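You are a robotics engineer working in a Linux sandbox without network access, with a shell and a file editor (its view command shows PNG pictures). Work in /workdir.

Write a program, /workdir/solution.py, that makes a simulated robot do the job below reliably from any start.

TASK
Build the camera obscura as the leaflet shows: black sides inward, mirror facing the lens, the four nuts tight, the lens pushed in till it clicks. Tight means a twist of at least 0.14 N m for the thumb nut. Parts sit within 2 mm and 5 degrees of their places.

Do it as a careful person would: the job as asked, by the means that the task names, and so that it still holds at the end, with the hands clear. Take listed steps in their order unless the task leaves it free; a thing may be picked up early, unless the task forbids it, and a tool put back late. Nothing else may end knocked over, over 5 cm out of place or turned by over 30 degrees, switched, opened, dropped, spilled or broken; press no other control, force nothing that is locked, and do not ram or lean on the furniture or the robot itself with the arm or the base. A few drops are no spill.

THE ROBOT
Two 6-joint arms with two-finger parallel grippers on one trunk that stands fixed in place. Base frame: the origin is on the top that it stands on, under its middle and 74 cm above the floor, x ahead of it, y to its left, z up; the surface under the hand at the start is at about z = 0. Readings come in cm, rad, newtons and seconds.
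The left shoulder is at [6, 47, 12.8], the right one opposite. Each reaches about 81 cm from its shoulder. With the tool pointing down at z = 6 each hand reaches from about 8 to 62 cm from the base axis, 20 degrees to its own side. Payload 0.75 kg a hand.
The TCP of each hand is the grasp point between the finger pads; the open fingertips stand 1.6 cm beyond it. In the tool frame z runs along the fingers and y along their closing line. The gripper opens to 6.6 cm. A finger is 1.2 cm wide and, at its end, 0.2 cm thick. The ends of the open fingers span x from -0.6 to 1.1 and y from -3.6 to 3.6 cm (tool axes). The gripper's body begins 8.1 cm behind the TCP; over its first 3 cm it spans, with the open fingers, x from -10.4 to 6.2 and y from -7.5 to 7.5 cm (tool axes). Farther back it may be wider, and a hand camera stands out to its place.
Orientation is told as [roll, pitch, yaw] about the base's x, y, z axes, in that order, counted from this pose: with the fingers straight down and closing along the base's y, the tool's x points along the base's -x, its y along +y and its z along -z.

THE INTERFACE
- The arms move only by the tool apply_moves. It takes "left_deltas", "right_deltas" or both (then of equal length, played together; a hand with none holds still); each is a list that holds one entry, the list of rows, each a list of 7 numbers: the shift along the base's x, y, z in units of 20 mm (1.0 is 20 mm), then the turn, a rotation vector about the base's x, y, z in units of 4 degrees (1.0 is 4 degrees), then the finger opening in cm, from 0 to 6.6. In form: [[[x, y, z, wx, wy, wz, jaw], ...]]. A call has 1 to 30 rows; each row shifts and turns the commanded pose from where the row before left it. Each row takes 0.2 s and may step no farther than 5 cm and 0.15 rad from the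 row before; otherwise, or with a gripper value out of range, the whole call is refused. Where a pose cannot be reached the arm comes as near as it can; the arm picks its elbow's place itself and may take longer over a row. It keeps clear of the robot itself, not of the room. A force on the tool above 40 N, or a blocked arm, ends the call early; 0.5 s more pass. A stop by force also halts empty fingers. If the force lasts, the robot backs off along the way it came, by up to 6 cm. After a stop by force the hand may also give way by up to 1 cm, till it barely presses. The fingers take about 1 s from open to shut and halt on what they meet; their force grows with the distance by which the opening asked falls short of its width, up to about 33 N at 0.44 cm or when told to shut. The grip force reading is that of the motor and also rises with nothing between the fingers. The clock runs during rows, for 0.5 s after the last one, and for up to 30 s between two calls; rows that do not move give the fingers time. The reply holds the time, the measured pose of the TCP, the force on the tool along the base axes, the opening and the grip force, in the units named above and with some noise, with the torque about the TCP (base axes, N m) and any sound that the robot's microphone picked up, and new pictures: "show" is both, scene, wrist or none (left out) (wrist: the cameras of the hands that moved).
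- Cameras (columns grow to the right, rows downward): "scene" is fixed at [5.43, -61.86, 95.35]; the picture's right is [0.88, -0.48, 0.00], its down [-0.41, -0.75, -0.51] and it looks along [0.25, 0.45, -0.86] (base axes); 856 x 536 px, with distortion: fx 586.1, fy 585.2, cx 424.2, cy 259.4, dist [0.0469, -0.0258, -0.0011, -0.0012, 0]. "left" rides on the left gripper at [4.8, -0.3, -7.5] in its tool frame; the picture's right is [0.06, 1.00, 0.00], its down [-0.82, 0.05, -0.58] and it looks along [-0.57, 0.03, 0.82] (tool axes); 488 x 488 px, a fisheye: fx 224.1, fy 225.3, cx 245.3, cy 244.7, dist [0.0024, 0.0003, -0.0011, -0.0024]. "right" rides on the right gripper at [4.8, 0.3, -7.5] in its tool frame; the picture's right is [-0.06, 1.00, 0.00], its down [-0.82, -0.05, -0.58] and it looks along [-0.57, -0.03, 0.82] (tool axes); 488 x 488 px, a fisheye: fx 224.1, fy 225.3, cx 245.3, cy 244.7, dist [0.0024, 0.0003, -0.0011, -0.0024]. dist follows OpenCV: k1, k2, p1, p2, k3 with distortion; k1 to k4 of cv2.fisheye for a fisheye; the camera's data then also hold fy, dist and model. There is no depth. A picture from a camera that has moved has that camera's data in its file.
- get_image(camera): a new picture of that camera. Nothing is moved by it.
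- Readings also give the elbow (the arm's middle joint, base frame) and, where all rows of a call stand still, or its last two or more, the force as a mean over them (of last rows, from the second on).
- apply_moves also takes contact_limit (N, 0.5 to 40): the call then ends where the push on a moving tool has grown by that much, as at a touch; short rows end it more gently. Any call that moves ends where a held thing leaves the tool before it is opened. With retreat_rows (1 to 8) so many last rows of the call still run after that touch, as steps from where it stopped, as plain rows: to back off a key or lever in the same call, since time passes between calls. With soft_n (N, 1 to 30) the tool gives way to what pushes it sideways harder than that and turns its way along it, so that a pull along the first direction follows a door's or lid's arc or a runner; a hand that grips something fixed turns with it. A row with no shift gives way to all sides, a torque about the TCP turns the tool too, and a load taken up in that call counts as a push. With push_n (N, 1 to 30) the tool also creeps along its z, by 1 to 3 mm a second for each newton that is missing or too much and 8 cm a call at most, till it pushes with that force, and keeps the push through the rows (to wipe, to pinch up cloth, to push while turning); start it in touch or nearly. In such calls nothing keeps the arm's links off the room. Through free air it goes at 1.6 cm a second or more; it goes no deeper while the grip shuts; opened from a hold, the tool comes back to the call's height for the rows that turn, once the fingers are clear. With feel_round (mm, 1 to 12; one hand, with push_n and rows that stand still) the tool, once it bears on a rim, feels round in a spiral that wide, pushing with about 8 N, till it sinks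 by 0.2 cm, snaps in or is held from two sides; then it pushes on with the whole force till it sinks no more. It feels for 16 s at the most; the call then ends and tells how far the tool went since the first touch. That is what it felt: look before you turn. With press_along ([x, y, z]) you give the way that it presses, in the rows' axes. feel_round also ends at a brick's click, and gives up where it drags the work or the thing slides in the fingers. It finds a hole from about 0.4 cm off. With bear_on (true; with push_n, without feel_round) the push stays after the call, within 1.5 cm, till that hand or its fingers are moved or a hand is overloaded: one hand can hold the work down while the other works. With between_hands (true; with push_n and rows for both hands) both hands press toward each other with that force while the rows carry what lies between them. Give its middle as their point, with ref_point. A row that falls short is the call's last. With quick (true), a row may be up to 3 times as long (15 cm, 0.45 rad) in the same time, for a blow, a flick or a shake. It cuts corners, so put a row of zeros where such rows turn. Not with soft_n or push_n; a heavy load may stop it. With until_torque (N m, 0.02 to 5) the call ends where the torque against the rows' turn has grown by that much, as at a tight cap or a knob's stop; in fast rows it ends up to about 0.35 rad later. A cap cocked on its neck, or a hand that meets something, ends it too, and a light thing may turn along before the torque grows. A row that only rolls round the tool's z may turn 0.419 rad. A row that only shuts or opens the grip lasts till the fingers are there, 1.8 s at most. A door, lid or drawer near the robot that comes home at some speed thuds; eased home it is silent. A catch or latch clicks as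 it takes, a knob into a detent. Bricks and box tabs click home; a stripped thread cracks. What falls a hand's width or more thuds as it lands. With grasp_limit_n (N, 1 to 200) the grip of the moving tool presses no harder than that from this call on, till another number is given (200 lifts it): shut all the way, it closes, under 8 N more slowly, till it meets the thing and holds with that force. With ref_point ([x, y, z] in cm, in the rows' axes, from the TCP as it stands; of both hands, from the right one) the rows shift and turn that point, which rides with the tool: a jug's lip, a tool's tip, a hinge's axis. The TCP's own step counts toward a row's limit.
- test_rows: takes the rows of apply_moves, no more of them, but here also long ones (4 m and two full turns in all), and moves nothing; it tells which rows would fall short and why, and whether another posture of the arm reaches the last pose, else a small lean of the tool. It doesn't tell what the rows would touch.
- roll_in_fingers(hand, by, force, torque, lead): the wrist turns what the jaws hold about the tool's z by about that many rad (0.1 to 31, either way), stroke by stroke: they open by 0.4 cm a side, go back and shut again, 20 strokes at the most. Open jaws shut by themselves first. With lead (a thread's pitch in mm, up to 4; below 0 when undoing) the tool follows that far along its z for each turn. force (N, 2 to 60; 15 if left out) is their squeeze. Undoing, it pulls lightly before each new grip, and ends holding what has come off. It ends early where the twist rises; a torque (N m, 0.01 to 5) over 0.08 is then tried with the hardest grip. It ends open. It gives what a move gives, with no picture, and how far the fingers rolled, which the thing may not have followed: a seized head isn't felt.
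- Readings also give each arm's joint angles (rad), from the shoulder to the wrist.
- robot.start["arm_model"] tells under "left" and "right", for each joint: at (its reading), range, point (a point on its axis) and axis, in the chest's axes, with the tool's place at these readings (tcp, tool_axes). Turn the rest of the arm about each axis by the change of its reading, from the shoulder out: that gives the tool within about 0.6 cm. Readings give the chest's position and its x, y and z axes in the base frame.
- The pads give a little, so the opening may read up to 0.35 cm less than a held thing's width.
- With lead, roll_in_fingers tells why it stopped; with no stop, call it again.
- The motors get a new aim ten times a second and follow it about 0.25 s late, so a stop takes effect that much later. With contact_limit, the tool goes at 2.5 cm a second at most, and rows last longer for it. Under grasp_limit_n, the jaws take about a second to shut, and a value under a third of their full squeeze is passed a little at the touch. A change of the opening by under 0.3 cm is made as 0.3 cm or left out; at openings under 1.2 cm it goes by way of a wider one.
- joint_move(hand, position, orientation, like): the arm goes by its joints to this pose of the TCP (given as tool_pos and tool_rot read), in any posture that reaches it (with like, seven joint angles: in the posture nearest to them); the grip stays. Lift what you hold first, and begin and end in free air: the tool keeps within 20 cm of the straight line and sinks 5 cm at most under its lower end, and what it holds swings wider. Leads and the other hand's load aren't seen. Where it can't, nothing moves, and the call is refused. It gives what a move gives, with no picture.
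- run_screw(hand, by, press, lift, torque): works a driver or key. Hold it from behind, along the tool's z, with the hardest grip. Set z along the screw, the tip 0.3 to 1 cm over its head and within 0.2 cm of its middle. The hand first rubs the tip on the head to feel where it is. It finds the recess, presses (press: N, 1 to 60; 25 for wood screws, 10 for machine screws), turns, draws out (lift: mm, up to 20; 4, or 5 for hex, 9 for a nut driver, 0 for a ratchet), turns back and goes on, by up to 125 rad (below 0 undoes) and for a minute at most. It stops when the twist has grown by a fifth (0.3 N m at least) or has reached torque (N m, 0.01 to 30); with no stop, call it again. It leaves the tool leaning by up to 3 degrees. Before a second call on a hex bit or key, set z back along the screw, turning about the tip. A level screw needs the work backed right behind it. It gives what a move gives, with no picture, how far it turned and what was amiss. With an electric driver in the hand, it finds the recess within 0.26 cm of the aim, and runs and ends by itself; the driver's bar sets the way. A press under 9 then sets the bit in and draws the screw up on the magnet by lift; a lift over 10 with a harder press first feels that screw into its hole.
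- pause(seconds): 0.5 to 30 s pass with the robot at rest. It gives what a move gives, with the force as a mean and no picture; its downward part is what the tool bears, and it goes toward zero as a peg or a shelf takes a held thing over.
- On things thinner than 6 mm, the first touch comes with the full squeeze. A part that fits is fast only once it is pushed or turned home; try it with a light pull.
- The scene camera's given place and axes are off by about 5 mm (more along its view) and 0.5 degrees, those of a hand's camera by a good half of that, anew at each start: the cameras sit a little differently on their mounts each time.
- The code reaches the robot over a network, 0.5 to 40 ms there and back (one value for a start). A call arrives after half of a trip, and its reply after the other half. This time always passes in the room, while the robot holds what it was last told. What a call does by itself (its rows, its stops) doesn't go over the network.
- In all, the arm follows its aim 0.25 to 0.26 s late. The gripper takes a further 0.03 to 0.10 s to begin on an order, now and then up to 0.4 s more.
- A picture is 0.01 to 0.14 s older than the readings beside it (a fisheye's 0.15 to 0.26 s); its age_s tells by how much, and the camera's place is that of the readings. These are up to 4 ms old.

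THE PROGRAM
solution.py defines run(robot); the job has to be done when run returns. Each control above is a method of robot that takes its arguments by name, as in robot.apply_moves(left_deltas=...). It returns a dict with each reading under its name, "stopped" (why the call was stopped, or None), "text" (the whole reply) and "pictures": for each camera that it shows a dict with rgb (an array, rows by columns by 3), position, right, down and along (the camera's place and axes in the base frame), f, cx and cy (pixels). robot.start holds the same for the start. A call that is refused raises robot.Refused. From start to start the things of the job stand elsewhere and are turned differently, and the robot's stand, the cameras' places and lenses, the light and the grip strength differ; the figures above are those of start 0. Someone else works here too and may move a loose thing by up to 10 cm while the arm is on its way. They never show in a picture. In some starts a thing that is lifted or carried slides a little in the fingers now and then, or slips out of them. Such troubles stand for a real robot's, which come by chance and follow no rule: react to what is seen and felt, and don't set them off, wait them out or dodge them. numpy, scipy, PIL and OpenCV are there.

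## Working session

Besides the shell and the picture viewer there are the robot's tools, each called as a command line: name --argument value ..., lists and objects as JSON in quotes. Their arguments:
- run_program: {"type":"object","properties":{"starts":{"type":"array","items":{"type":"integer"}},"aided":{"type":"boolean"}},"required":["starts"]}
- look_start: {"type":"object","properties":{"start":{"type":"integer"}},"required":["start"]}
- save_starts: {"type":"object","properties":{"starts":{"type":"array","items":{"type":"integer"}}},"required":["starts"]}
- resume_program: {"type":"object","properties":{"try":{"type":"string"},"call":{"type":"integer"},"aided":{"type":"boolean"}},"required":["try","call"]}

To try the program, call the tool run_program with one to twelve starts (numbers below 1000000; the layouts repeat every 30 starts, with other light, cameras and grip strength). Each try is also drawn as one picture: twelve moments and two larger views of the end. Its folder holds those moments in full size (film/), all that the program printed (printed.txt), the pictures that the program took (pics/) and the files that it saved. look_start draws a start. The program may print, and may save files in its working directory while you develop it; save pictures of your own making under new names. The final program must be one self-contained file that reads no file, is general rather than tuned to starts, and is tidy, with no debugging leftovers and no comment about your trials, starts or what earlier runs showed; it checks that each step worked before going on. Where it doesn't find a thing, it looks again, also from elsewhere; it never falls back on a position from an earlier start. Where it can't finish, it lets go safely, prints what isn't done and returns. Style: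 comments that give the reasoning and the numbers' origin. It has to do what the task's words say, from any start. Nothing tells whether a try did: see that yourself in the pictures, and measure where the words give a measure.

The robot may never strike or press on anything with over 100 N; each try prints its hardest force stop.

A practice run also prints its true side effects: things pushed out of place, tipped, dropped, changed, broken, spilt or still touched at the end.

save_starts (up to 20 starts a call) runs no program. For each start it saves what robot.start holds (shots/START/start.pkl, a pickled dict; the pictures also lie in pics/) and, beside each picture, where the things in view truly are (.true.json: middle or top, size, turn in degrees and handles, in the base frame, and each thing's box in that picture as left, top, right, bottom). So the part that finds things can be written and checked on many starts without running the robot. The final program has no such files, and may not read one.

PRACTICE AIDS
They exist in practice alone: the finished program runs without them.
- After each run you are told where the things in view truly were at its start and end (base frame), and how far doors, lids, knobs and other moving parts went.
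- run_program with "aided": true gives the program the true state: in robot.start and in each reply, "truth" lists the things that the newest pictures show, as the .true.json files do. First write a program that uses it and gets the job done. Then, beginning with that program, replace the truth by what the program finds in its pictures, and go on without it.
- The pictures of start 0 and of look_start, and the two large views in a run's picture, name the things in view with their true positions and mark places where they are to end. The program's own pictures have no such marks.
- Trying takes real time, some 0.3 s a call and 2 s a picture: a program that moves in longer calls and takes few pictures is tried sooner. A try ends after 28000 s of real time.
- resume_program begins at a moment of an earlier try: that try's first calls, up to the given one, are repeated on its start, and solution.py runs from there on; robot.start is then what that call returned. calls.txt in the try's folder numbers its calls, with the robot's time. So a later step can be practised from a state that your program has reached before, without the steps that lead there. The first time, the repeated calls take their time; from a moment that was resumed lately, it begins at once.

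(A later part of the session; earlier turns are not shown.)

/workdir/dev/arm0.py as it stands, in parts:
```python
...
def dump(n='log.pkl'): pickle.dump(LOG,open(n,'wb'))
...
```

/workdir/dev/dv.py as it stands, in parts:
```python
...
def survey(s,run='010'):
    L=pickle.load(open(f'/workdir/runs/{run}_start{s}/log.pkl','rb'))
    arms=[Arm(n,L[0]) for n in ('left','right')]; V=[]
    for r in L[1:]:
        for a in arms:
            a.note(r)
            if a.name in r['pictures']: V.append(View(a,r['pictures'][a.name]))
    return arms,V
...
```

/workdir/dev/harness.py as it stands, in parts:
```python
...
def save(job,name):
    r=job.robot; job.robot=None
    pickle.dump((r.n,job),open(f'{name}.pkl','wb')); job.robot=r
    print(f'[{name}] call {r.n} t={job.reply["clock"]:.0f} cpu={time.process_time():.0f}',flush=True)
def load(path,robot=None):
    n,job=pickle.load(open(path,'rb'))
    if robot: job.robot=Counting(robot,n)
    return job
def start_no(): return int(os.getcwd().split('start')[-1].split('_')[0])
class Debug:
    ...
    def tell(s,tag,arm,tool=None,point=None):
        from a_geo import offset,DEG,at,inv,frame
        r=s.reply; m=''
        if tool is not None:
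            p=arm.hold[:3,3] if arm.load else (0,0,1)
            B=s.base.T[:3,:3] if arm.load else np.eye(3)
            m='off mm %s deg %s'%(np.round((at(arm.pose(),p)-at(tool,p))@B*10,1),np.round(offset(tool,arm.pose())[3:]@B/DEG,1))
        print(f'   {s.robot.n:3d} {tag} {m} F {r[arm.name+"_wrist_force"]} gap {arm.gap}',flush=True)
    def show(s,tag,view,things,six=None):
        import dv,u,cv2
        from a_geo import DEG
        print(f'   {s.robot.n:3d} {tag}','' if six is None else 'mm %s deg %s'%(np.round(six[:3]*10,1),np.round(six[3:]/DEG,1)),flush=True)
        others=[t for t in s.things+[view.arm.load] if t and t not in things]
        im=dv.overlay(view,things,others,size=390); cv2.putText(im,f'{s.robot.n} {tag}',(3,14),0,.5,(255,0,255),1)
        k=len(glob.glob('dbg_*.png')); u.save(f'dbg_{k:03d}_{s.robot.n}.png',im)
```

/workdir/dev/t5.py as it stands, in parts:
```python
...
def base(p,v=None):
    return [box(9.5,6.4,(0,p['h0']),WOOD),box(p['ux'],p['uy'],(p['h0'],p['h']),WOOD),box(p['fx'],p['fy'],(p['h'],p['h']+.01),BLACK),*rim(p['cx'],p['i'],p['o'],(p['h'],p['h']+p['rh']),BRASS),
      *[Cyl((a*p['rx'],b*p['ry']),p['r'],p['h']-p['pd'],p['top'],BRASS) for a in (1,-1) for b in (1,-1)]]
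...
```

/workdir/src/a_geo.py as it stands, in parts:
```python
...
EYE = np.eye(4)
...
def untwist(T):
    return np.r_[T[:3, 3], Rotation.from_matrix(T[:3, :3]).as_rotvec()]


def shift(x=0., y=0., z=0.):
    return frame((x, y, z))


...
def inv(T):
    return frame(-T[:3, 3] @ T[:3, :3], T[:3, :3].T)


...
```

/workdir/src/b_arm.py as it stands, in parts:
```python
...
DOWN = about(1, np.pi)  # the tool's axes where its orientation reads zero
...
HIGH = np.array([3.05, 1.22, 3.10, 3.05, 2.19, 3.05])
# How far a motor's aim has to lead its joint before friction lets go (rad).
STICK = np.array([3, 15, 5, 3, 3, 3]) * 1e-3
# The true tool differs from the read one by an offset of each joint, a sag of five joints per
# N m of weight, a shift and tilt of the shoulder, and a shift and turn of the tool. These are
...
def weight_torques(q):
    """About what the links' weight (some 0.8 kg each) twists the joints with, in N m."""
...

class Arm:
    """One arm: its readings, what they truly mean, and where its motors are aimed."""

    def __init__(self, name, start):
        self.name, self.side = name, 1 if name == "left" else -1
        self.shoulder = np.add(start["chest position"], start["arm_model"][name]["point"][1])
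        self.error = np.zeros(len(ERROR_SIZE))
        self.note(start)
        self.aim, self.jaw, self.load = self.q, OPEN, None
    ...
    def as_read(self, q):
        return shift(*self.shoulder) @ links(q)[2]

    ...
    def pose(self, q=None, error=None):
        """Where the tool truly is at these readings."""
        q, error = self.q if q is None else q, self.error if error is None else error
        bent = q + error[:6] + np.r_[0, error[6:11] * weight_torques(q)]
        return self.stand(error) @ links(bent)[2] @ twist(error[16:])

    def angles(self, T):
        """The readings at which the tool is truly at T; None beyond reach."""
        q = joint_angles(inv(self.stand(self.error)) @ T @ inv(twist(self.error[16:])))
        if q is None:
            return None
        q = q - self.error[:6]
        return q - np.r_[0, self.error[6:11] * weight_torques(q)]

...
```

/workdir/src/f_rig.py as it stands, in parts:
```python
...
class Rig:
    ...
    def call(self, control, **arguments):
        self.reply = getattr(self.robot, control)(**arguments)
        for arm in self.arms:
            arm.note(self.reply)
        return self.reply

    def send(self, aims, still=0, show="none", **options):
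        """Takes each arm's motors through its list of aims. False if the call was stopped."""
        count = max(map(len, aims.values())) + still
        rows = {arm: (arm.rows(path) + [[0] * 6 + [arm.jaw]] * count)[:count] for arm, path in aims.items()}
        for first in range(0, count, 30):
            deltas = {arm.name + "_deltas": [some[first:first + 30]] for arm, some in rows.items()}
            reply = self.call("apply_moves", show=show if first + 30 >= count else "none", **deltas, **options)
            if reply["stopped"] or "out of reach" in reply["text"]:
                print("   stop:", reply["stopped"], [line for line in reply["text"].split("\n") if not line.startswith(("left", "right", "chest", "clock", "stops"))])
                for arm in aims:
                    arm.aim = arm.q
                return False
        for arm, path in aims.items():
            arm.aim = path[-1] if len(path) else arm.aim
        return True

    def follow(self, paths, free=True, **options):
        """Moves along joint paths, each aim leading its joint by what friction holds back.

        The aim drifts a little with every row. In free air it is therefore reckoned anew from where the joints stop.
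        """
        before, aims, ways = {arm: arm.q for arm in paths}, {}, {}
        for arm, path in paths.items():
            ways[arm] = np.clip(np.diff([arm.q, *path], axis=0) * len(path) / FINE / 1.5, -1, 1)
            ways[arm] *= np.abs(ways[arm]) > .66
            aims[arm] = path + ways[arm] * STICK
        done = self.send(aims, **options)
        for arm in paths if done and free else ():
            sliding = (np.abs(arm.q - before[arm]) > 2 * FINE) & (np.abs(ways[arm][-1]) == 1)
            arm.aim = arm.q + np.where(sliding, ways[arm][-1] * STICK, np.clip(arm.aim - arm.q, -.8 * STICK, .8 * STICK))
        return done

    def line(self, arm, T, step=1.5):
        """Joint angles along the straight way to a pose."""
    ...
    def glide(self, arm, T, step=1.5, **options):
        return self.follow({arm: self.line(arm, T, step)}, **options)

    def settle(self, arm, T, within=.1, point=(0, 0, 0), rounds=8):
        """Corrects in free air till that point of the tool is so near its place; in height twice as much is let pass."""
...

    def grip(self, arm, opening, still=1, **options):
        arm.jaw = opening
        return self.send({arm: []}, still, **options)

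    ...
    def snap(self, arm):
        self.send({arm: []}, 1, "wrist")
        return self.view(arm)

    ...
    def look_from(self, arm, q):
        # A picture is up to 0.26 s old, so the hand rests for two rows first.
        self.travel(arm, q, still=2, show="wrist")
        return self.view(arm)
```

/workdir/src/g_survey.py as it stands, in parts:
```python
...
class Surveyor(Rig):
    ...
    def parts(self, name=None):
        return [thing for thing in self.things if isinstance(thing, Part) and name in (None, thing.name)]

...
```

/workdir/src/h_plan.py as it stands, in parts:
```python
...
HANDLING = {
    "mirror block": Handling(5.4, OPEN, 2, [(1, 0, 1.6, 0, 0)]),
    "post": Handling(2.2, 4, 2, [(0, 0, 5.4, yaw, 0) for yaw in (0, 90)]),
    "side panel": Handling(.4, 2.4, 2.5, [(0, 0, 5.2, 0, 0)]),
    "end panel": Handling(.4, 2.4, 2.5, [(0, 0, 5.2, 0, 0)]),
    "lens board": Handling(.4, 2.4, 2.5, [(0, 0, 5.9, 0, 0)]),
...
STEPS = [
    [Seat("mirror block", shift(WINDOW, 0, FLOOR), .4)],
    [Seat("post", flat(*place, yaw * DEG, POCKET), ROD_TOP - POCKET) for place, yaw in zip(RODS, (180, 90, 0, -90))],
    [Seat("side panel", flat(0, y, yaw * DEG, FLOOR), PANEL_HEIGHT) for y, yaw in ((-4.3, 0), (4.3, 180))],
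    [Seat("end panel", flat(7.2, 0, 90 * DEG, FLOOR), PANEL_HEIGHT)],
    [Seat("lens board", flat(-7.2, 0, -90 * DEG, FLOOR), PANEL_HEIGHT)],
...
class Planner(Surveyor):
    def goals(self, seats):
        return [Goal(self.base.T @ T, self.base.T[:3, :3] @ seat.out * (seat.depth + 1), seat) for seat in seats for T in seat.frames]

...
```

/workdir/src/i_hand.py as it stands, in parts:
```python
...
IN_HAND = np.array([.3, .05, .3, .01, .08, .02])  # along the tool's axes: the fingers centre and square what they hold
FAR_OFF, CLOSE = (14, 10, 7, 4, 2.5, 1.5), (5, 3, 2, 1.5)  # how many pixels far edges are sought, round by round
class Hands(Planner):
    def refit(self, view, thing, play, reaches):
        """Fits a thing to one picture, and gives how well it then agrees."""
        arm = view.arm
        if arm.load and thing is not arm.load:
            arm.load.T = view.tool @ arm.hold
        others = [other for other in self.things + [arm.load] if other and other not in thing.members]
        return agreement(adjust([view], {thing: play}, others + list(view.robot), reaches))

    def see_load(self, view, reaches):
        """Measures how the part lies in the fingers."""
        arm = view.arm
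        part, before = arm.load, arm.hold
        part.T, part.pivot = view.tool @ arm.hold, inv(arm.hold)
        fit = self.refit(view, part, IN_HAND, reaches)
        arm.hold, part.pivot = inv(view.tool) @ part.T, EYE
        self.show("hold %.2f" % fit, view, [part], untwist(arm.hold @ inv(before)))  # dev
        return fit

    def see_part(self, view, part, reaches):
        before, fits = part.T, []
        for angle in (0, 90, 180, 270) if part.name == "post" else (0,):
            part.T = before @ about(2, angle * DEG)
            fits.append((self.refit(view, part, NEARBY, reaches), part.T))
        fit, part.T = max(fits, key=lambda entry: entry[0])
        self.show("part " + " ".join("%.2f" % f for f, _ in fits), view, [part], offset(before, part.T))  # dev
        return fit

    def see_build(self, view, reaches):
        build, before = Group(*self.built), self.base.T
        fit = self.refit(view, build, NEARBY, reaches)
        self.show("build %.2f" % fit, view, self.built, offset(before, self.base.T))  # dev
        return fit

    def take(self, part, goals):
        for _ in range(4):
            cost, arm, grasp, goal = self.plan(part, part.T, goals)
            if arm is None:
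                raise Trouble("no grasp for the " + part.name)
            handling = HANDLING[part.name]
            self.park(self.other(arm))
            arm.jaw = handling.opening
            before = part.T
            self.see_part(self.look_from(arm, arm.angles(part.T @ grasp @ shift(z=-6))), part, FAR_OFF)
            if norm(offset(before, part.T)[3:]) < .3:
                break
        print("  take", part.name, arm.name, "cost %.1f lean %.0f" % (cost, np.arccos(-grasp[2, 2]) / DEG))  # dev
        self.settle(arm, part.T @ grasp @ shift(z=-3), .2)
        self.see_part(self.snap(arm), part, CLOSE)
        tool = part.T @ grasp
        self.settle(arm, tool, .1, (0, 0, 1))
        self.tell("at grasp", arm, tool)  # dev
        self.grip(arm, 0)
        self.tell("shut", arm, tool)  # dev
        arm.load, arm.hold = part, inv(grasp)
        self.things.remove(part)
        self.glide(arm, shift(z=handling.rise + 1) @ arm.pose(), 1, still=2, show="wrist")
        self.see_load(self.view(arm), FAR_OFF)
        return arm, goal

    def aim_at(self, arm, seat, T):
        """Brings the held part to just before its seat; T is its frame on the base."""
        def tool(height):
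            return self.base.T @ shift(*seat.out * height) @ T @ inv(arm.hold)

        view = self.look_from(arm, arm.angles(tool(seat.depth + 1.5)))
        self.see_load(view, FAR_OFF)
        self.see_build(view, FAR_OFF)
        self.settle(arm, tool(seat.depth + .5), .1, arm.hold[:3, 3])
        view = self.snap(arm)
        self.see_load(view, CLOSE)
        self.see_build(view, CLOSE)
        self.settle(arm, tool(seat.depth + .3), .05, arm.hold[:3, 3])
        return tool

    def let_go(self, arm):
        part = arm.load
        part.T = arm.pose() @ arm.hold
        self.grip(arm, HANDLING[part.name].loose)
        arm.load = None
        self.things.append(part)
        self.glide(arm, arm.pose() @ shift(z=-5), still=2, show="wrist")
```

View /workdir/a.png

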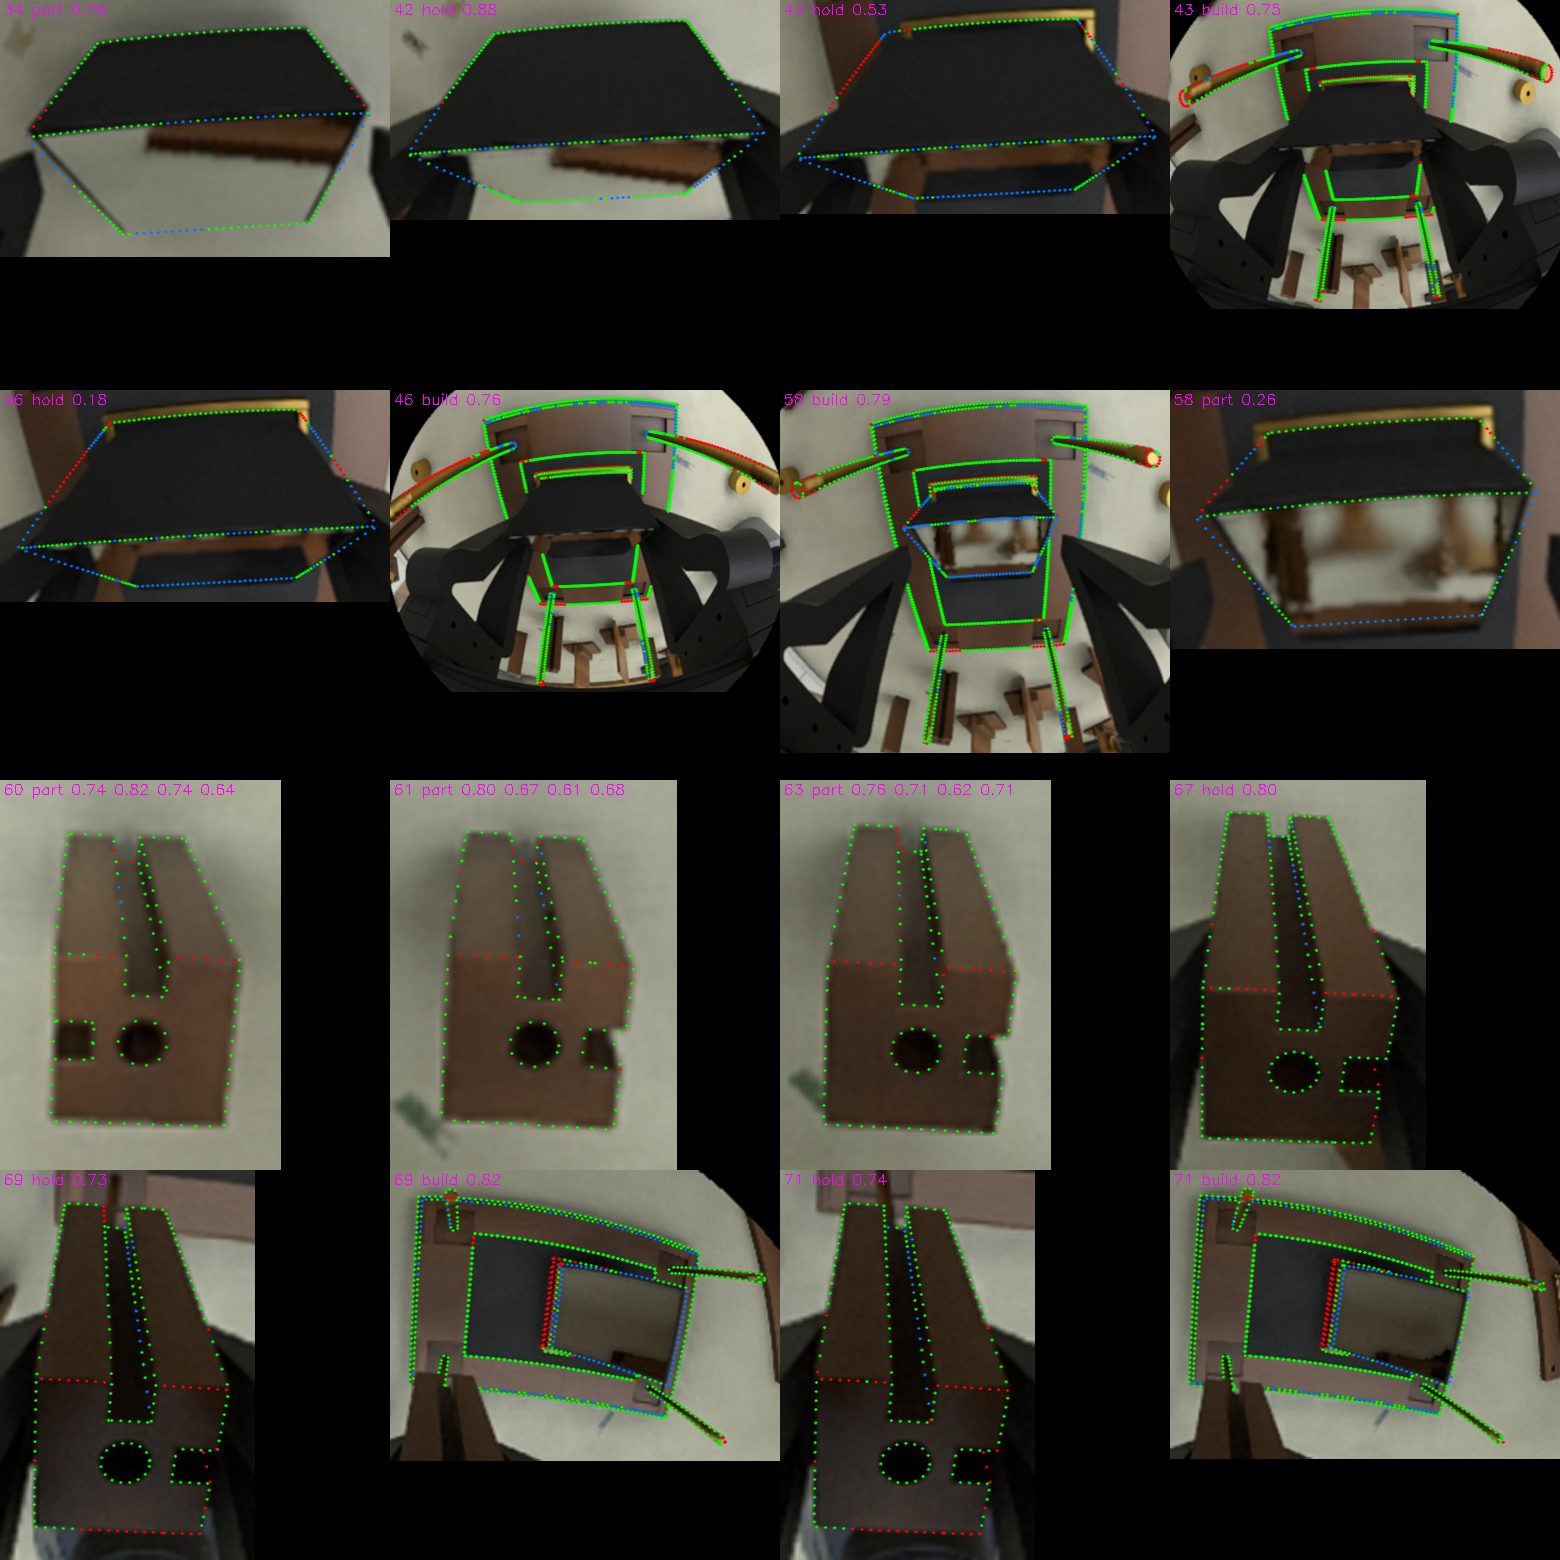

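```bash
cd /workdir; cat > solution.py <<'E'
import os; os.environ['OPENBLAS_NUM_THREADS']='1'
import sys; sys.path.insert(0,'/workdir/dev')
from harness import *
from i_hand import *
class J(Hands,Debug): pass
def run(robot):
    cv2.setNumThreads(1)
    job=load(f'/workdir/runs/017_start24/aimed_post.pkl',robot); job.__class__=J
    arm,seat,T=job.cur
    def tool(height): return job.base.T @ shift(*seat.out * height) @ T @ inv(arm.hold)
    def text(): print([l for l in job.reply['text'].split('\n') if not l.startswith(("left", "right", "chest"))])
    for dx,dy in ((0,0),(.2,0),(0,.2),(-.2,0),(0,-.2),(.2,.2)):
        job.settle(arm,shift(dx,dy)@tool(seat.depth+.3),.1,arm.hold[:3,3],4); job.tell('aimed',arm,tool(seat.depth))
        job.send({arm:[]},2,push_n=5,feel_round=4); text(); job.tell('felt',arm,tool(seat.depth))
        arm.aim=arm.q
        job.glide(arm,shift(z=tool(seat.depth+1)[2,3]-arm.pose()[2,3])@arm.pose(),1); job.tell('up',arm,tool(seat.depth))
E
```

```text
(no output)
```

resume_program --try "017_start24" --call 79

```text
start 24: the program ran to its end; ended at 312 s after 27 calls; force stops 0; side effects: obscura post0 is still touched; picture: runs/018_start24/film.png
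truly, at the start (base frame, cm): camera base middle [17.8, -8.7, 5.5], turned -102.0 degrees; mirror block middle [27.6, -45.2, 3.1], turned -94.0 degrees; grooved post middle [26.8, 5.2, 4.0], turned 148.0 degrees; grooved post middle [36.1, -16.0, 4.0], turned 80.0 degrees; grooved post middle [13.9, 19.2, 4.0], turned -11.0 degrees; grooved post middle [35.9, 9.7, 4.0], turned -45.0 degrees; side panel middle [7.9, 9.7, 4.6], turned -60.0 degrees; side panel middle [18.5, 13.3, 4.6], turned -90.0 degrees; end panel middle [26.6, 17.8, 4.6], turned -88.0 degrees; lens board middle [6.7, 29.8, 4.6], turned -56.0 degrees; top plate middle [21.8, -31.9, 1.4], turned -165.0 degrees; frosted screen middle [-4.3, -29.0, 0.7], turned -68.0 degrees; viewing hood middle [22.8, -59.9, 2.8], turned -81.0 degrees; thumb nut middle [37.3, -22.9, 0.6], turned 71.0 degrees; thumb nut middle [-1.7, -21.6, 0.6], turned 85.0 degrees; thumb nut middle [30.9, -19.6, 0.6], turned -100.0 degrees
truly, at the end (base frame, cm): camera base middle [17.8, -8.8, 5.5], turned -102.0 degrees; mirror block middle [17.4, -10.5, 5.2], turned -102.0 degrees; grooved post middle [14.8, -1.2, 15.6], turned -104.0 degrees; grooved post middle [36.1, -16.0, 4.0], turned 80.0 degrees; grooved post middle [13.9, 19.2, 4.0], turned -11.0 degrees; grooved post middle [35.9, 9.7, 4.0], turned -45.0 degrees; side panel middle [7.9, 9.7, 4.6], turned -60.0 degrees; side panel middle [18.5, 13.3, 4.6], turned -90.0 degrees; end panel middle [26.6, 17.8, 4.6], turned -88.0 degrees; lens board middle [6.7, 29.8, 4.6], turned -56.0 degrees; top plate middle [21.8, -31.9, 1.4], turned -165.0 degrees; frosted screen middle [-4.3, -29.0, 0.7], turned -68.0 degrees; viewing hood middle [22.8, -59.9, 2.8], turned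 -81.0 degrees; thumb nut middle [37.3, -22.9, 0.6], turned 71.0 degrees; thumb nut middle [-1.7, -21.6, 0.6], turned 85.0 degrees; thumb nut middle [30.9, -19.6, 0.6], turned -100.0 degrees
]', 'stopped in row 2 (left hand): it sank and bears again, or is held from two sides; the commanded pose is now the measured one']
    88 felt off mm [-0.7 -0.9 -9.7] deg [ 1.  -1.5 -0.5] F [0.2, 0.1, -0.9] gap 2.1
    89 up off mm [-0.7 -1.1 10.5] deg [ 1.  -1.5 -0.3] F [0.0, 3.3, -1.2] gap 2.1
    90 aimed off mm [-2.1 -0.1  2.2] deg [ 0.1 -0.1  0. ] F [-1.8, 8.6, -3.6] gap 2.1
['clock: 268.4', 'the left tool went since the first touch: [-0.13, -0.12, -6.34]']
    91 felt off mm [  0.4  -0.7 -73.5] deg [ 0.1  0.3 -0.4] F [2.2, 1.5, 3.8] gap 2.1
    92 up off mm [ 1.1 -4.4 -1.6] deg [-0.7  1.4 -0.4] F [-2.9, 9.6, -2.8] gap 2.1
    94 aimed off mm [-0.2 -1.6  3.5] deg [ 0.  -0.3  0.2] F [2.6, -11.5, 3.0] gap 2.1
   stop: stopped in row 2 (left hand): it sank and bears again, or is held from two sides; the commanded pose is now the measured one ['the left tool went since the first touch: [-0.01, -0.07, -4.56]', 'stopped in row 2 (left hand): it sank and bears again, or is held from two sides; the commanded pose is now the measured one']
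['clock: 279.7', 'the left tool went since the first touch: [-0.01, -0.07, -4.56]', 'stopped in row 2 (left hand): it sank and bears again, or is held from two sides; the commanded pose is now the measured one']
    95 felt off mm [  0.2  -0.5 -55.6] deg [ 1.1 -0.5 -0.3] F [-0.9, 3.5, -2.2] gap 2.1
    96 up off mm [ 1.2 -0.8  5.7] deg [ 0.7 -0.2 -0.4] F [-1.0, 8.9, -3.5] gap 2.1
    99 aimed off mm [1.6 0.2 1.6] deg [-0.1  0.3  0.1] F [2.3, -9.7, 3.0] gap 2.1
   stop: stopped in row 2 (left hand): it sank and bears again, or is held from two sides; the commanded pose is now the measured one ['the left tool went since the first touch: [0.06, -0.04, -3.15]', 'stopped in row 2 (left hand): it sank and bears again, or is held from two sides; the commanded pose is now the measured one']
['clock: 293.3', 'the left tool went since the first touch: [0.06, -0.04, -3.15]', 'stopped in row 2 (left hand): it sank and bears again, or is held from two sides; the commanded pose is now the measured one']
   100 felt off mm [  1.    0.4 -41.7] deg [ 0.5  0.3 -0.4] F [-1.2, 5.6, -3.5] gap 2.13
   101 up off mm [2.5 1.  8.1] deg [ 0.6  0.4 -0.2] F [-1.9, 10.4, -4.6] gap 2.1
   104 aimed off mm [-2.8  1.   2.1] deg [ 0.   0.2 -0.1] F [0.5, -2.5, -2.3] gap 2.1
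['clock: 309.7']
   105 felt off mm [  2.    0.7 -59.4] deg [ 1.2 -1.4 -1. ] F [0.8, 8.5, 0.9] gap 2.1
   106 up off mm [ 6.2 -2.8  3. ] deg [ 0.7 -1.2 -1.3] F [-1.6, 8.6, -4.2] gap 2.1
```

```bash
cd /workdir; cat > solution.py <<'E'
import os; os.environ['OPENBLAS_NUM_THREADS']='1'
import sys; sys.path.insert(0,'/workdir/dev')
from harness import *
from i_hand import *
class J(Hands,Debug): pass
def run(robot):
    cv2.setNumThreads(1)
    job=load(f'/workdir/runs/017_start24/aimed_post.pkl',robot); job.__class__=J
    arm,seat,T=job.cur
    job.glide(arm,shift(z=3)@arm.pose())
    q0=arm.q.copy()
    def jm(q):
        P=arm.as_read(q); t=job.reply['clock']
        r=job.call('joint_move',hand=arm.name,position=P[:3,3].tolist(),orientation=Rotation.from_matrix((P@inv(DOWN))[:3,:3]).as_euler('xyz').tolist())
        arm.aim=q
        print('aim',np.round((q-q0)*1e3).astype(int),'q',np.round((arm.q-q0)*1e3,1),'%.1fs'%(r['clock']-t),r['stopped'] or '')
    try:
        for k in (0,0,2,4,6,8,10,12,10,8,6,4,2,0,-2,-4,-6):
            jm(q0+k*1e-3*np.array([1,-3,1,1,1,1]))
        print([l for l in job.reply['text'].split('\n') if not l.startswith(("left", "right", "chest"))])
    except robot.Refused as e: print('refused',e)
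    for k in (-4,-2,0,2,4,6,8,10,12,10,8,6,4,2,0,-2,-4,-6):
        q=q0+k*1e-3*np.array([1,-3,1,1,1,1]); job.send({arm:[q]})
        print('row',np.round((q-q0)*1e3).astype(int)[:2],'q',np.round((arm.q-q0)*1e3,1))
E
```

```text
(no output)
```

resume_program --try "017_start24" --call 79

```text
start 24: the program ran to its end; ended at 259 s after 36 calls; force stops 0; side effects: obscura post0 is still touched; picture: runs/019_start24/film.png
truly, at the start (base frame, cm): camera base middle [17.8, -8.7, 5.5], turned -102.0 degrees; mirror block middle [27.6, -45.2, 3.1], turned -94.0 degrees; grooved post middle [26.8, 5.2, 4.0], turned 148.0 degrees; grooved post middle [36.1, -16.0, 4.0], turned 80.0 degrees; grooved post middle [13.9, 19.2, 4.0], turned -11.0 degrees; grooved post middle [35.9, 9.7, 4.0], turned -45.0 degrees; side panel middle [7.9, 9.7, 4.6], turned -60.0 degrees; side panel middle [18.5, 13.3, 4.6], turned -90.0 degrees; end panel middle [26.6, 17.8, 4.6], turned -88.0 degrees; lens board middle [6.7, 29.8, 4.6], turned -56.0 degrees; top plate middle [21.8, -31.9, 1.4], turned -165.0 degrees; frosted screen middle [-4.3, -29.0, 0.7], turned -68.0 degrees; viewing hood middle [22.8, -59.9, 2.8], turned -81.0 degrees; thumb nut middle [37.3, -22.9, 0.6], turned 71.0 degrees; thumb nut middle [-1.7, -21.6, 0.6], turned 85.0 degrees; thumb nut middle [30.9, -19.6, 0.6], turned -100.0 degrees
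truly, at the end (base frame, cm): camera base middle [17.8, -8.7, 5.5], turned -102.0 degrees; mirror block middle [17.4, -10.5, 5.2], turned -102.0 degrees; grooved post middle [14.8, -1.0, 17.1], turned -102.0 degrees; grooved post middle [36.1, -16.0, 4.0], turned 80.0 degrees; grooved post middle [13.9, 19.2, 4.0], turned -11.0 degrees; grooved post middle [35.9, 9.7, 4.0], turned -45.0 degrees; side panel middle [7.9, 9.7, 4.6], turned -60.0 degrees; side panel middle [18.5, 13.3, 4.6], turned -90.0 degrees; end panel middle [26.6, 17.8, 4.6], turned -88.0 degrees; lens board middle [6.7, 29.8, 4.6], turned -56.0 degrees; top plate middle [21.8, -31.9, 1.4], turned -165.0 degrees; frosted screen middle [-4.3, -29.0, 0.7], turned -68.0 degrees; viewing hood middle [22.8, -59.9, 2.8], turned -81.0 degrees; thumb nut middle [37.3, -22.9, 0.6], turned 71.0 degrees; thumb nut middle [-1.7, -21.6, 0.6], turned 85.0 degrees; thumb nut middle [30.9, -19.6, 0.6], turned -100.0 degrees
aim [0 0 0 0 0 0] q [-0.4  5.3 -1.2  0.5  1.3 -0.1] 0.8s 
aim [0 0 0 0 0 0] q [ 0.4  5.9 -1.1 -1.3  1.5  0.4] 0.7s 
aim [ 2 -6  2  2  2  2] q [ 0.6  5.8  0.4 -0.4  2.1  1.8] 0.7s 
aim [  4 -12   4   4   4   4] q [ 2.4  6.3  0.1  1.4  7.5 -0.2] 0.7s 
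aim [  6 -18   6   6   6   6] q [5.2 6.  7.9 2.3 6.3 1.3] 0.8s 
aim [  8 -24   8   8   8   8] q [ 7.7  6.1 10.   3.2  5.9  2.1] 0.7s 
aim [ 10 -30  10  10  10  10] q [10.2  4.9 12.4  6.9  7.7  6.2] 0.7s 
aim [ 12 -36  12  12  12  12] q [10.9  5.5 12.7 10.9 12.7  6.5] 0.7s 
aim [ 10 -30  10  10  10  10] q [10.7  5.4 12.4 10.9 12.9  6.3] 0.8s 
aim [  8 -24   8   8   8   8] q [10.4  4.8 12.1 10.   7.7  6.9] 0.7s 
aim [  6 -18   6   6   6   6] q [ 8.1  4.1 13.5 10.   6.8  4.6] 0.7s 
aim [  4 -12   4   4   4   4] q [ 4.9  5.1 11.5 10.4  4.   2.5] 0.7s 
aim [ 2 -6  2  2  2  2] q [ 3.8  5.5 11.5  5.9  3.5  0.7] 0.8s 
aim [0 0 0 0 0 0] q [ 0.9  5.1 13.3  5.5 -3.4 -2. ] 0.7s 
aim [-2  6 -2 -2 -2 -2] q [-1.1 12.6  9.2  4.2 -3.  -4. ] 0.7s 
aim [-4 12 -4 -4 -4 -4] q [-1.6 16.7  7.  -4.4 -1.7 -3.7] 0.7s 
aim [-6 18 -6 -6 -6 -6] q [ -2.7  18.7   9.1  -4.3 -10.4  -4.3] 0.7s 
['clock: 245.6']
row [-4 12] q [ -3.6  18.8   9.   -4.3 -10.4  -5.2]
row [-2  6] q [-3.2 18.9  8.9 -5.2 -7.7 -5. ]
row [0 0] q [ 0.6 20.   6.  -4.8 -0.4 -3.4]
row [ 2 -6] q [ 0.7 19.5  7.3 -0.3 -1.1 -2.6]
row [  4 -12] q [ 4.5 20.2  6.  -1.7  6.  -0.2]
row [  6 -18] q [ 5.7 19.   6.1  7.8 10.6  5.3]
row [  8 -24] q [ 7.  18.3  8.9  7.8  8.4  4.8]
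row [ 10 -30] q [ 9.6 17.3  6.9  6.9 14.3  7.1]
row [ 12 -36] q [11.  14.9  6.8  8.8 20.6  9.5]
row [ 10 -30] q [11.  15.   5.9  8.8 21.3  9.4]
row [  8 -24] q [10.9 12.8  9.   8.7 11.4  8.5]
row [  6 -18] q [ 7.7 13.7  7.3  8.3  9.1  7.2]
row [  4 -12] q [ 7.6 12.5  9.2  6.5  6.9  6.9]
row [ 2 -6] q [ 2.5 13.1  7.9  7.3  4.7  3.9]
row [0 0] q [ 2.2 13.   8.   2.4  3.7  1.8]
row [-2  6] q [-0.3 12.4  9.7  2.4 -1.9  0.6]
row [-4 12] q [-2.4 14.1  6.8  2.9 -6.7 -0.5]
row [-6 18] q [-4.2 23.2  7.4 -3.  -5.9 -2.5]
```

```bash
cd /workdir
python - <<'E'
p='src/f_rig.py'; s=open(p).read()
s=s.replace('''    def grip(self, arm''','''    def relax(self, arm):
        """Aims the motors at where the joints are, after a control that has moved their aim by itself."""
        self.call("joint_move", hand=arm.name, position=self.reply[arm.name + "_tool_pos"],
                  orientation=self.reply[arm.name + "_tool_rot"], like=self.reply[arm.name + "_joint angles"])
        arm.aim = arm.q

    def grip(self, arm''')
s=s.replace('''                print("   stop:", reply["stopped"], [line for line in reply["text"].split("\\n") if not line.startswith(("left", "right", "chest", "clock", "stops"))])
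''','''                print("   stop:", [line[:150] for line in reply["text"].split("\\n") if not line.startswith(("left", "right", "chest", "clock", "stops"))])  # dev
''')
s=s.replace("aims[arm] = path + ways[arm] * STICK","aims[arm] = path + ways[arm] * stick(path[-1])")
s=s.replace("            arm.aim = arm.q + np.where(sliding, ways[arm][-1] * STICK, np.clip(arm.aim - arm.q, -.8 * STICK, .8 * STICK))",
"            lead = stick(arm.q)\n            arm.aim = arm.q + np.where(sliding, ways[arm][-1] * lead, np.clip(arm.aim - arm.q, -.8 * lead, .8 * lead))")
open(p,'w').write(s)
p='src/b_arm.py'; s=open(p).read()
s=s.replace('''# How far a motor's aim has to lead its joint before friction lets go (rad).
STICK = np.array([3, 15, 5, 3, 3, 3]) * 1e-3
''','')
s=s.replace('''class Arm:''','''def stick(q):
    """How far each motor's aim has to lead its joint before friction lets go; at the shoulder this grows with the load."""
    return np.array([2.5, 4 + 2 * abs(weight_torques(q)[0]), 5, 3, 2.5, 3]) * 1e-3


class Arm:''')
open(p,'w').write(s)
p='src/i_hand.py'; s=open(p).read()
s=s.replace(s[s.index('    def see_load'):s.index('    def see_part')],'''    def see_load(self, view, gain=-1.):
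        """Measures how the part lies in the fingers, if that agrees with the picture by so much better than before."""
        arm = view.arm
        part, before = arm.load, arm.hold
        part.T, part.pivot = view.tool @ arm.hold, inv(arm.hold)
        old, new = self.refit(view, part, IN_HAND / 1000, CLOSE[-1:]), self.refit(view, part, IN_HAND, FAR_OFF)
        self.show("hold %.2f %.2f" % (old, new), view, [part], untwist(inv(view.tool) @ part.T @ inv(before)))  # dev
        arm.hold, part.pivot = inv(view.tool) @ part.T if new > old + gain else before, EYE
        return new

''')
s=s.replace('''        arm.load, arm.hold = part, inv(grasp)
''','''        # The fingers centre the part along their closing line; along the other two axes it lies as they met it.
        arm.load, arm.hold = part, shift(*(inv(arm.pose()) @ tool)[:3, 3] * [1, 0, 1]) @ inv(grasp)
''')
s=s.replace("        self.see_load(self.view(arm), FAR_OFF)\n","        self.see_load(self.view(arm))\n")
s=s[:s.index('    def aim_at')]+'''    def aim_at(self, arm, seat, T):
        """Brings the held part to just before its seat; T is its frame on the base."""
        def tool(height):
            return self.base.T @ shift(*seat.out * height) @ T @ inv(arm.hold)

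        view = self.look_from(arm, arm.angles(tool(seat.depth + 1.5)))
        self.see_load(view, .2)
        self.see_build(view, FAR_OFF)
        self.settle(arm, tool(seat.depth + .7), .15, arm.hold[:3, 3], 3)
        view = self.snap(arm)
        self.see_load(view, .2)
        self.see_build(view, CLOSE)
        self.settle(arm, tool(seat.depth + .3), .07, arm.hold[:3, 3], 4)
        self.tell("aimed", arm, tool(seat.depth))  # dev
        return tool

    def insert(self, arm, seat, tool):
        """Lowers the part into its seat. Where it is held up, the hand feels round for the way in."""
        def height():
            return (arm.pose() @ arm.hold - tool(0) @ arm.hold)[2, 3]

        feels = 0
        while height() > .15:
            aim = max(height() - (2.5 if height() < seat.depth - .4 else .9), -.4)
            self.glide(arm, tool(aim), .6, free=False)
            self.tell("down %.1f" % aim, arm, tool(0))  # dev
            if height() > max(aim + .45, .15):
                if feels == 4:
                    return False
                feels += 1
                self.relax(arm)
                if self.send({arm: []}, 2, push_n=5, feel_round=4, press_along=[0, 0, -1]):
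                    self.relax(arm)
                self.tell("felt", arm, tool(0))  # dev
        return True

    def let_go(self, arm):
        part = arm.load
        part.T = arm.pose() @ arm.hold
        self.relax(arm)
        self.grip(arm, HANDLING[part.name].loose)
        arm.load = None
        self.things.append(part)
        self.glide(arm, arm.pose() @ shift(z=-5), still=2, show="wrist")
'''
open(p,'w').write(s)
p='dev/harness.py'; s=open(p).read()
s=s.replace('''    r=job.robot; job.robot=None
    pickle.dump((r.n,job),open(f'{name}.pkl','wb')); job.robot=r
''','''    r=job.robot; d=dict(job.__dict__,robot=None,views=None,judged=None)
    pickle.dump((r.n,d),open(f'{name}.pkl','wb'))
''').replace('''def load(path,robot=None):
    n,job=pickle.load(open(path,'rb'))
''','''def load(path,robot=None,cls=None):
    n,job=pickle.load(open(path,'rb'))
    if cls: d=job if isinstance(job,dict) else job.__dict__; job=cls.__new__(cls); job.__dict__.update(d)
''').replace('''s.r[h+''','''s.r[h+''').replace(''' F {r[arm.name+"_wrist_force"]} gap''',''' Fz {r[arm.name+"_wrist_force"][2]} gap''')
open(p,'w').write(s)
E
cd dev; python -c "
from dv import *
from harness import *
from i_hand import *
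j=load('/workdir/runs/013_start24/survey.pkl',None,Hands)
a=j.left
for p in ((15,-1,18),(33,12,21),(25,25,10),(30,40,5)): print(p,stick(a.angles(shift(*p)@DOWN))*1e3)
"; cd ..; cat > solution.py <<'E'
import os; os.environ['OPENBLAS_NUM_THREADS']='1'
import sys; sys.path.insert(0,'/workdir/dev')
from harness import *
from i_hand import *
class J(Hands,Debug): pass
def run(robot):
    cv2.setNumThreads(1)
    job=load(f'/workdir/runs/013_start{start_no()}/survey.pkl',robot,J); job.built=[job.base]
    for k,step in enumerate(STEPS[:3]):
        seats=list(step)
        for part in job.parts(step[0].name):
            arm,goal=job.take(part,job.goals(seats)); seat=goal.seat
            T=seat.frames[0]
            tool=job.aim_at(arm,seat,T)
            job.cur=arm,seat,T; save(job,'aimed_%d_%d'%(k,len(seats)))
            if not job.insert(arm,seat,tool): return
            job.let_go(arm)
            job.see_build(job.view(arm),CLOSE); job.refit(job.view(arm),part,np.array([.3,.3,.4,.02,.02,.05]),CLOSE); job.show('placed',job.view(arm),[part],untwist(inv(job.base.T@T)@part.T))
            job.built.append(part); seats.remove(seat)
        save(job,'step%d'%k)
E
```

```text
(15, -1, 18) [ 2.5  19.36  5.    3.    2.5   3.  ]
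(33, 12, 21) [ 2.5  17.52  5.    3.    2.5   3.  ]
(25, 25, 10) [ 2.5  11.61  5.    3.    2.5   3.  ]
(30, 40, 5) [ 2.5 10.6  5.   3.   2.5  3. ]
```

resume_program --try "013_start24" --call 30

```text
start 24: the program ran to its end; ended at 603 s after 188 calls; force stops 0; side effects: obscura front is still touched; picture: runs/020_start24/film.png
truly, at the start (base frame, cm): camera base middle [17.8, -8.7, 5.5], turned -102.0 degrees; mirror block middle [27.6, -45.2, 3.1], turned -94.0 degrees; grooved post middle [26.8, 5.2, 4.0], turned 148.0 degrees; grooved post middle [36.1, -16.0, 4.0], turned 80.0 degrees; grooved post middle [13.9, 19.2, 4.0], turned -11.0 degrees; grooved post middle [35.9, 9.7, 4.0], turned -45.0 degrees; side panel middle [7.9, 9.7, 4.6], turned -60.0 degrees; side panel middle [18.5, 13.3, 4.6], turned -90.0 degrees; end panel middle [26.6, 17.8, 4.6], turned -88.0 degrees; lens board middle [6.7, 29.8, 4.6], turned -56.0 degrees; top plate middle [21.8, -31.9, 1.4], turned -165.0 degrees; frosted screen middle [-4.3, -29.0, 0.7], turned -68.0 degrees; viewing hood middle [22.8, -59.9, 2.8], turned -81.0 degrees; thumb nut middle [37.3, -22.9, 0.6], turned 71.0 degrees; thumb nut middle [-1.7, -21.6, 0.6], turned 85.0 degrees; thumb nut middle [30.9, -19.6, 0.6], turned -100.0 degrees
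truly, at the end (base frame, cm): camera base middle [17.3, -9.8, 5.5], turned -105.0 degrees; mirror block middle [16.8, -11.6, 4.9], turned -105.0 degrees; grooved post middle [14.9, -1.7, 5.4], turned -107.0 degrees; grooved post middle [19.7, -17.8, 5.8], turned 78.0 degrees; grooved post middle [23.3, -3.9, 5.4], turned 164.0 degrees; grooved post middle [11.3, -15.7, 5.8], turned -33.0 degrees; side panel middle [14.3, -8.1, 5.6], turned -107.0 degrees; side panel middle [18.5, 13.3, 4.6], turned -90.0 degrees; end panel middle [26.6, 17.8, 4.6], turned -88.0 degrees; lens board middle [6.7, 29.8, 4.6], turned -56.0 degrees; top plate middle [21.8, -31.9, 1.4], turned -165.0 degrees; frosted screen middle [-4.3, -29.0, 0.7], turned -68.0 degrees; viewing hood middle [22.8, -59.9, 2.8], turned -81.0 degrees; thumb nut middle [3.1, -9.7, 0.6], turned 68.0 degrees; thumb nut middle [37.3, -22.9, 0.6], turned 71.0 degrees; thumb nut middle [-1.7, -21.6, 0.6], turned 85.0 degrees
deg [-0.1  2.6  0.4] Fz 24.9 gap 2.1
   stop: ['the right tool went since the first touch: [0.01, -0.28, -2.01]', 'stopped in row 2 (right hand): it sank and bears again, or is held from two sides; the commanded pose is now the measured one']
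   176 felt off mm [-3.3  0.5 55.9] deg [-0.3  2.3  0.5] Fz -0.2 gap 2.1
   177 down 3.1 off mm [-0.9 -0.6 36.1] deg [-0.1  0.6  0.3] Fz 10.0 gap 2.1
   180 felt off mm [ 4.2 -5.1 -0.5] deg [ 0.1  0.7 -0.1] Fz 5.5 gap 2.1
   183 build 0.73 mm [-4.7 -3.5  0.6] deg [ 0.3 -0.1 -0.5]
   183 placed mm [-1.1 -0.3  1.6] deg [ 0.4 -0.1  0.6]
[step1] call 183 t=508 cpu=8
   185 part 0.76 mm [-0.5 -0.3  0.1] deg [ 0.  -0.  -0.3]
  take side panel right cost 0.3 lean 15
   188 part 0.66 mm [0.9 0.1 0.4] deg [ 0.3 -0.5 -0.1]
   192 at grasp off mm [ 0.6 -0.1 -1.3] deg [ 0.1  0.3 -0.1] Fz 0.8 gap 2.38
   193 shut off mm [-0.4 -0.7 -2.6] deg [-0.1  0.3 -0. ] Fz 6.3 gap 0.28
   194 hold 0.42 0.39 mm [-0.8  0.3 -5. ] deg [0.3 2.  1.5]
   195 hold 0.26 0.55 mm [-0.2  0.8 -3.3] deg [ 0.4 -3.8 -1. ]
   195 build 0.75 mm [-0.6 -0.1 -1. ] deg [-0.1 -0.2  0.1]
   199 hold 0.22 0.43 mm [1.4 0.2 1.9] deg [-0.1 -5.1 -0.1]
   199 build 0.73 mm [-0.   0.1  0.3] deg [-0.  -0.   0.1]
   202 aimed off mm [ 0.1 -0.   2.6] deg [ 0.2 -0.2  0. ] Fz 0.7 gap 0.28
[aimed_2_2] call 202 t=534 cpu=9
   203 down 7.0 off mm [-1.2  0.1 71.9] deg [-0.   0.4 -0.4] Fz 5.7 gap 0.28
   204 down 4.7 off mm [-1.1  1.6 55.3] deg [ 0.   0.8 -0.8] Fz 24.0 gap 0.28
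   stop: ['the right tool went since the first touch: [0.71, -0.23, -1.91]', 'stopped in row 2 (right hand): it sank and bears again, or is held from two sides; the commanded pose is now the measured one']
   206 felt off mm [-0.2  9.4 36.2] deg [ 0.1  0.5 -2.7] Fz 0.2 gap 0.28
   207 down 1.1 off mm [-11.3   6.2  31.3] deg [-0.1  3.6 -0.8] Fz 21.5 gap 0.32
   stop: ['the right tool went since the first touch: [0.13, 0.53, -0.79]', 'stopped in row 2 (right hand): it sank and bears again, or is held from two sides; the commanded pose is now the measured one']
   209 felt off mm [-17.1   7.9  23.6] deg [ 0.7  3.8 -1.5] Fz -1.8 gap 0.28
   210 down -0.1 off mm [-7.9  6.1  6.8] deg [ 0.2  1.6 -1.1] Fz 19.6 gap 0.32
   213 felt off mm [-0.2  7.1  5.9] deg [ 0.4  1.9 -3.5] Fz 7.0 gap 0.28
   214 down -0.4 off mm [-0.4  5.9  5.7] deg [ 0.4  0.6 -1.1] Fz 21.8 gap 0.32
   217 felt off mm [-3.6  9.2  4.9] deg [-0.8  0.8 -1. ] Fz 5.4 gap 0.28
   218 down -0.4 off mm [-4.5  7.3  3.9] deg [ 0.3  1.3 -0.6] Fz 27.1 gap 0.28
```

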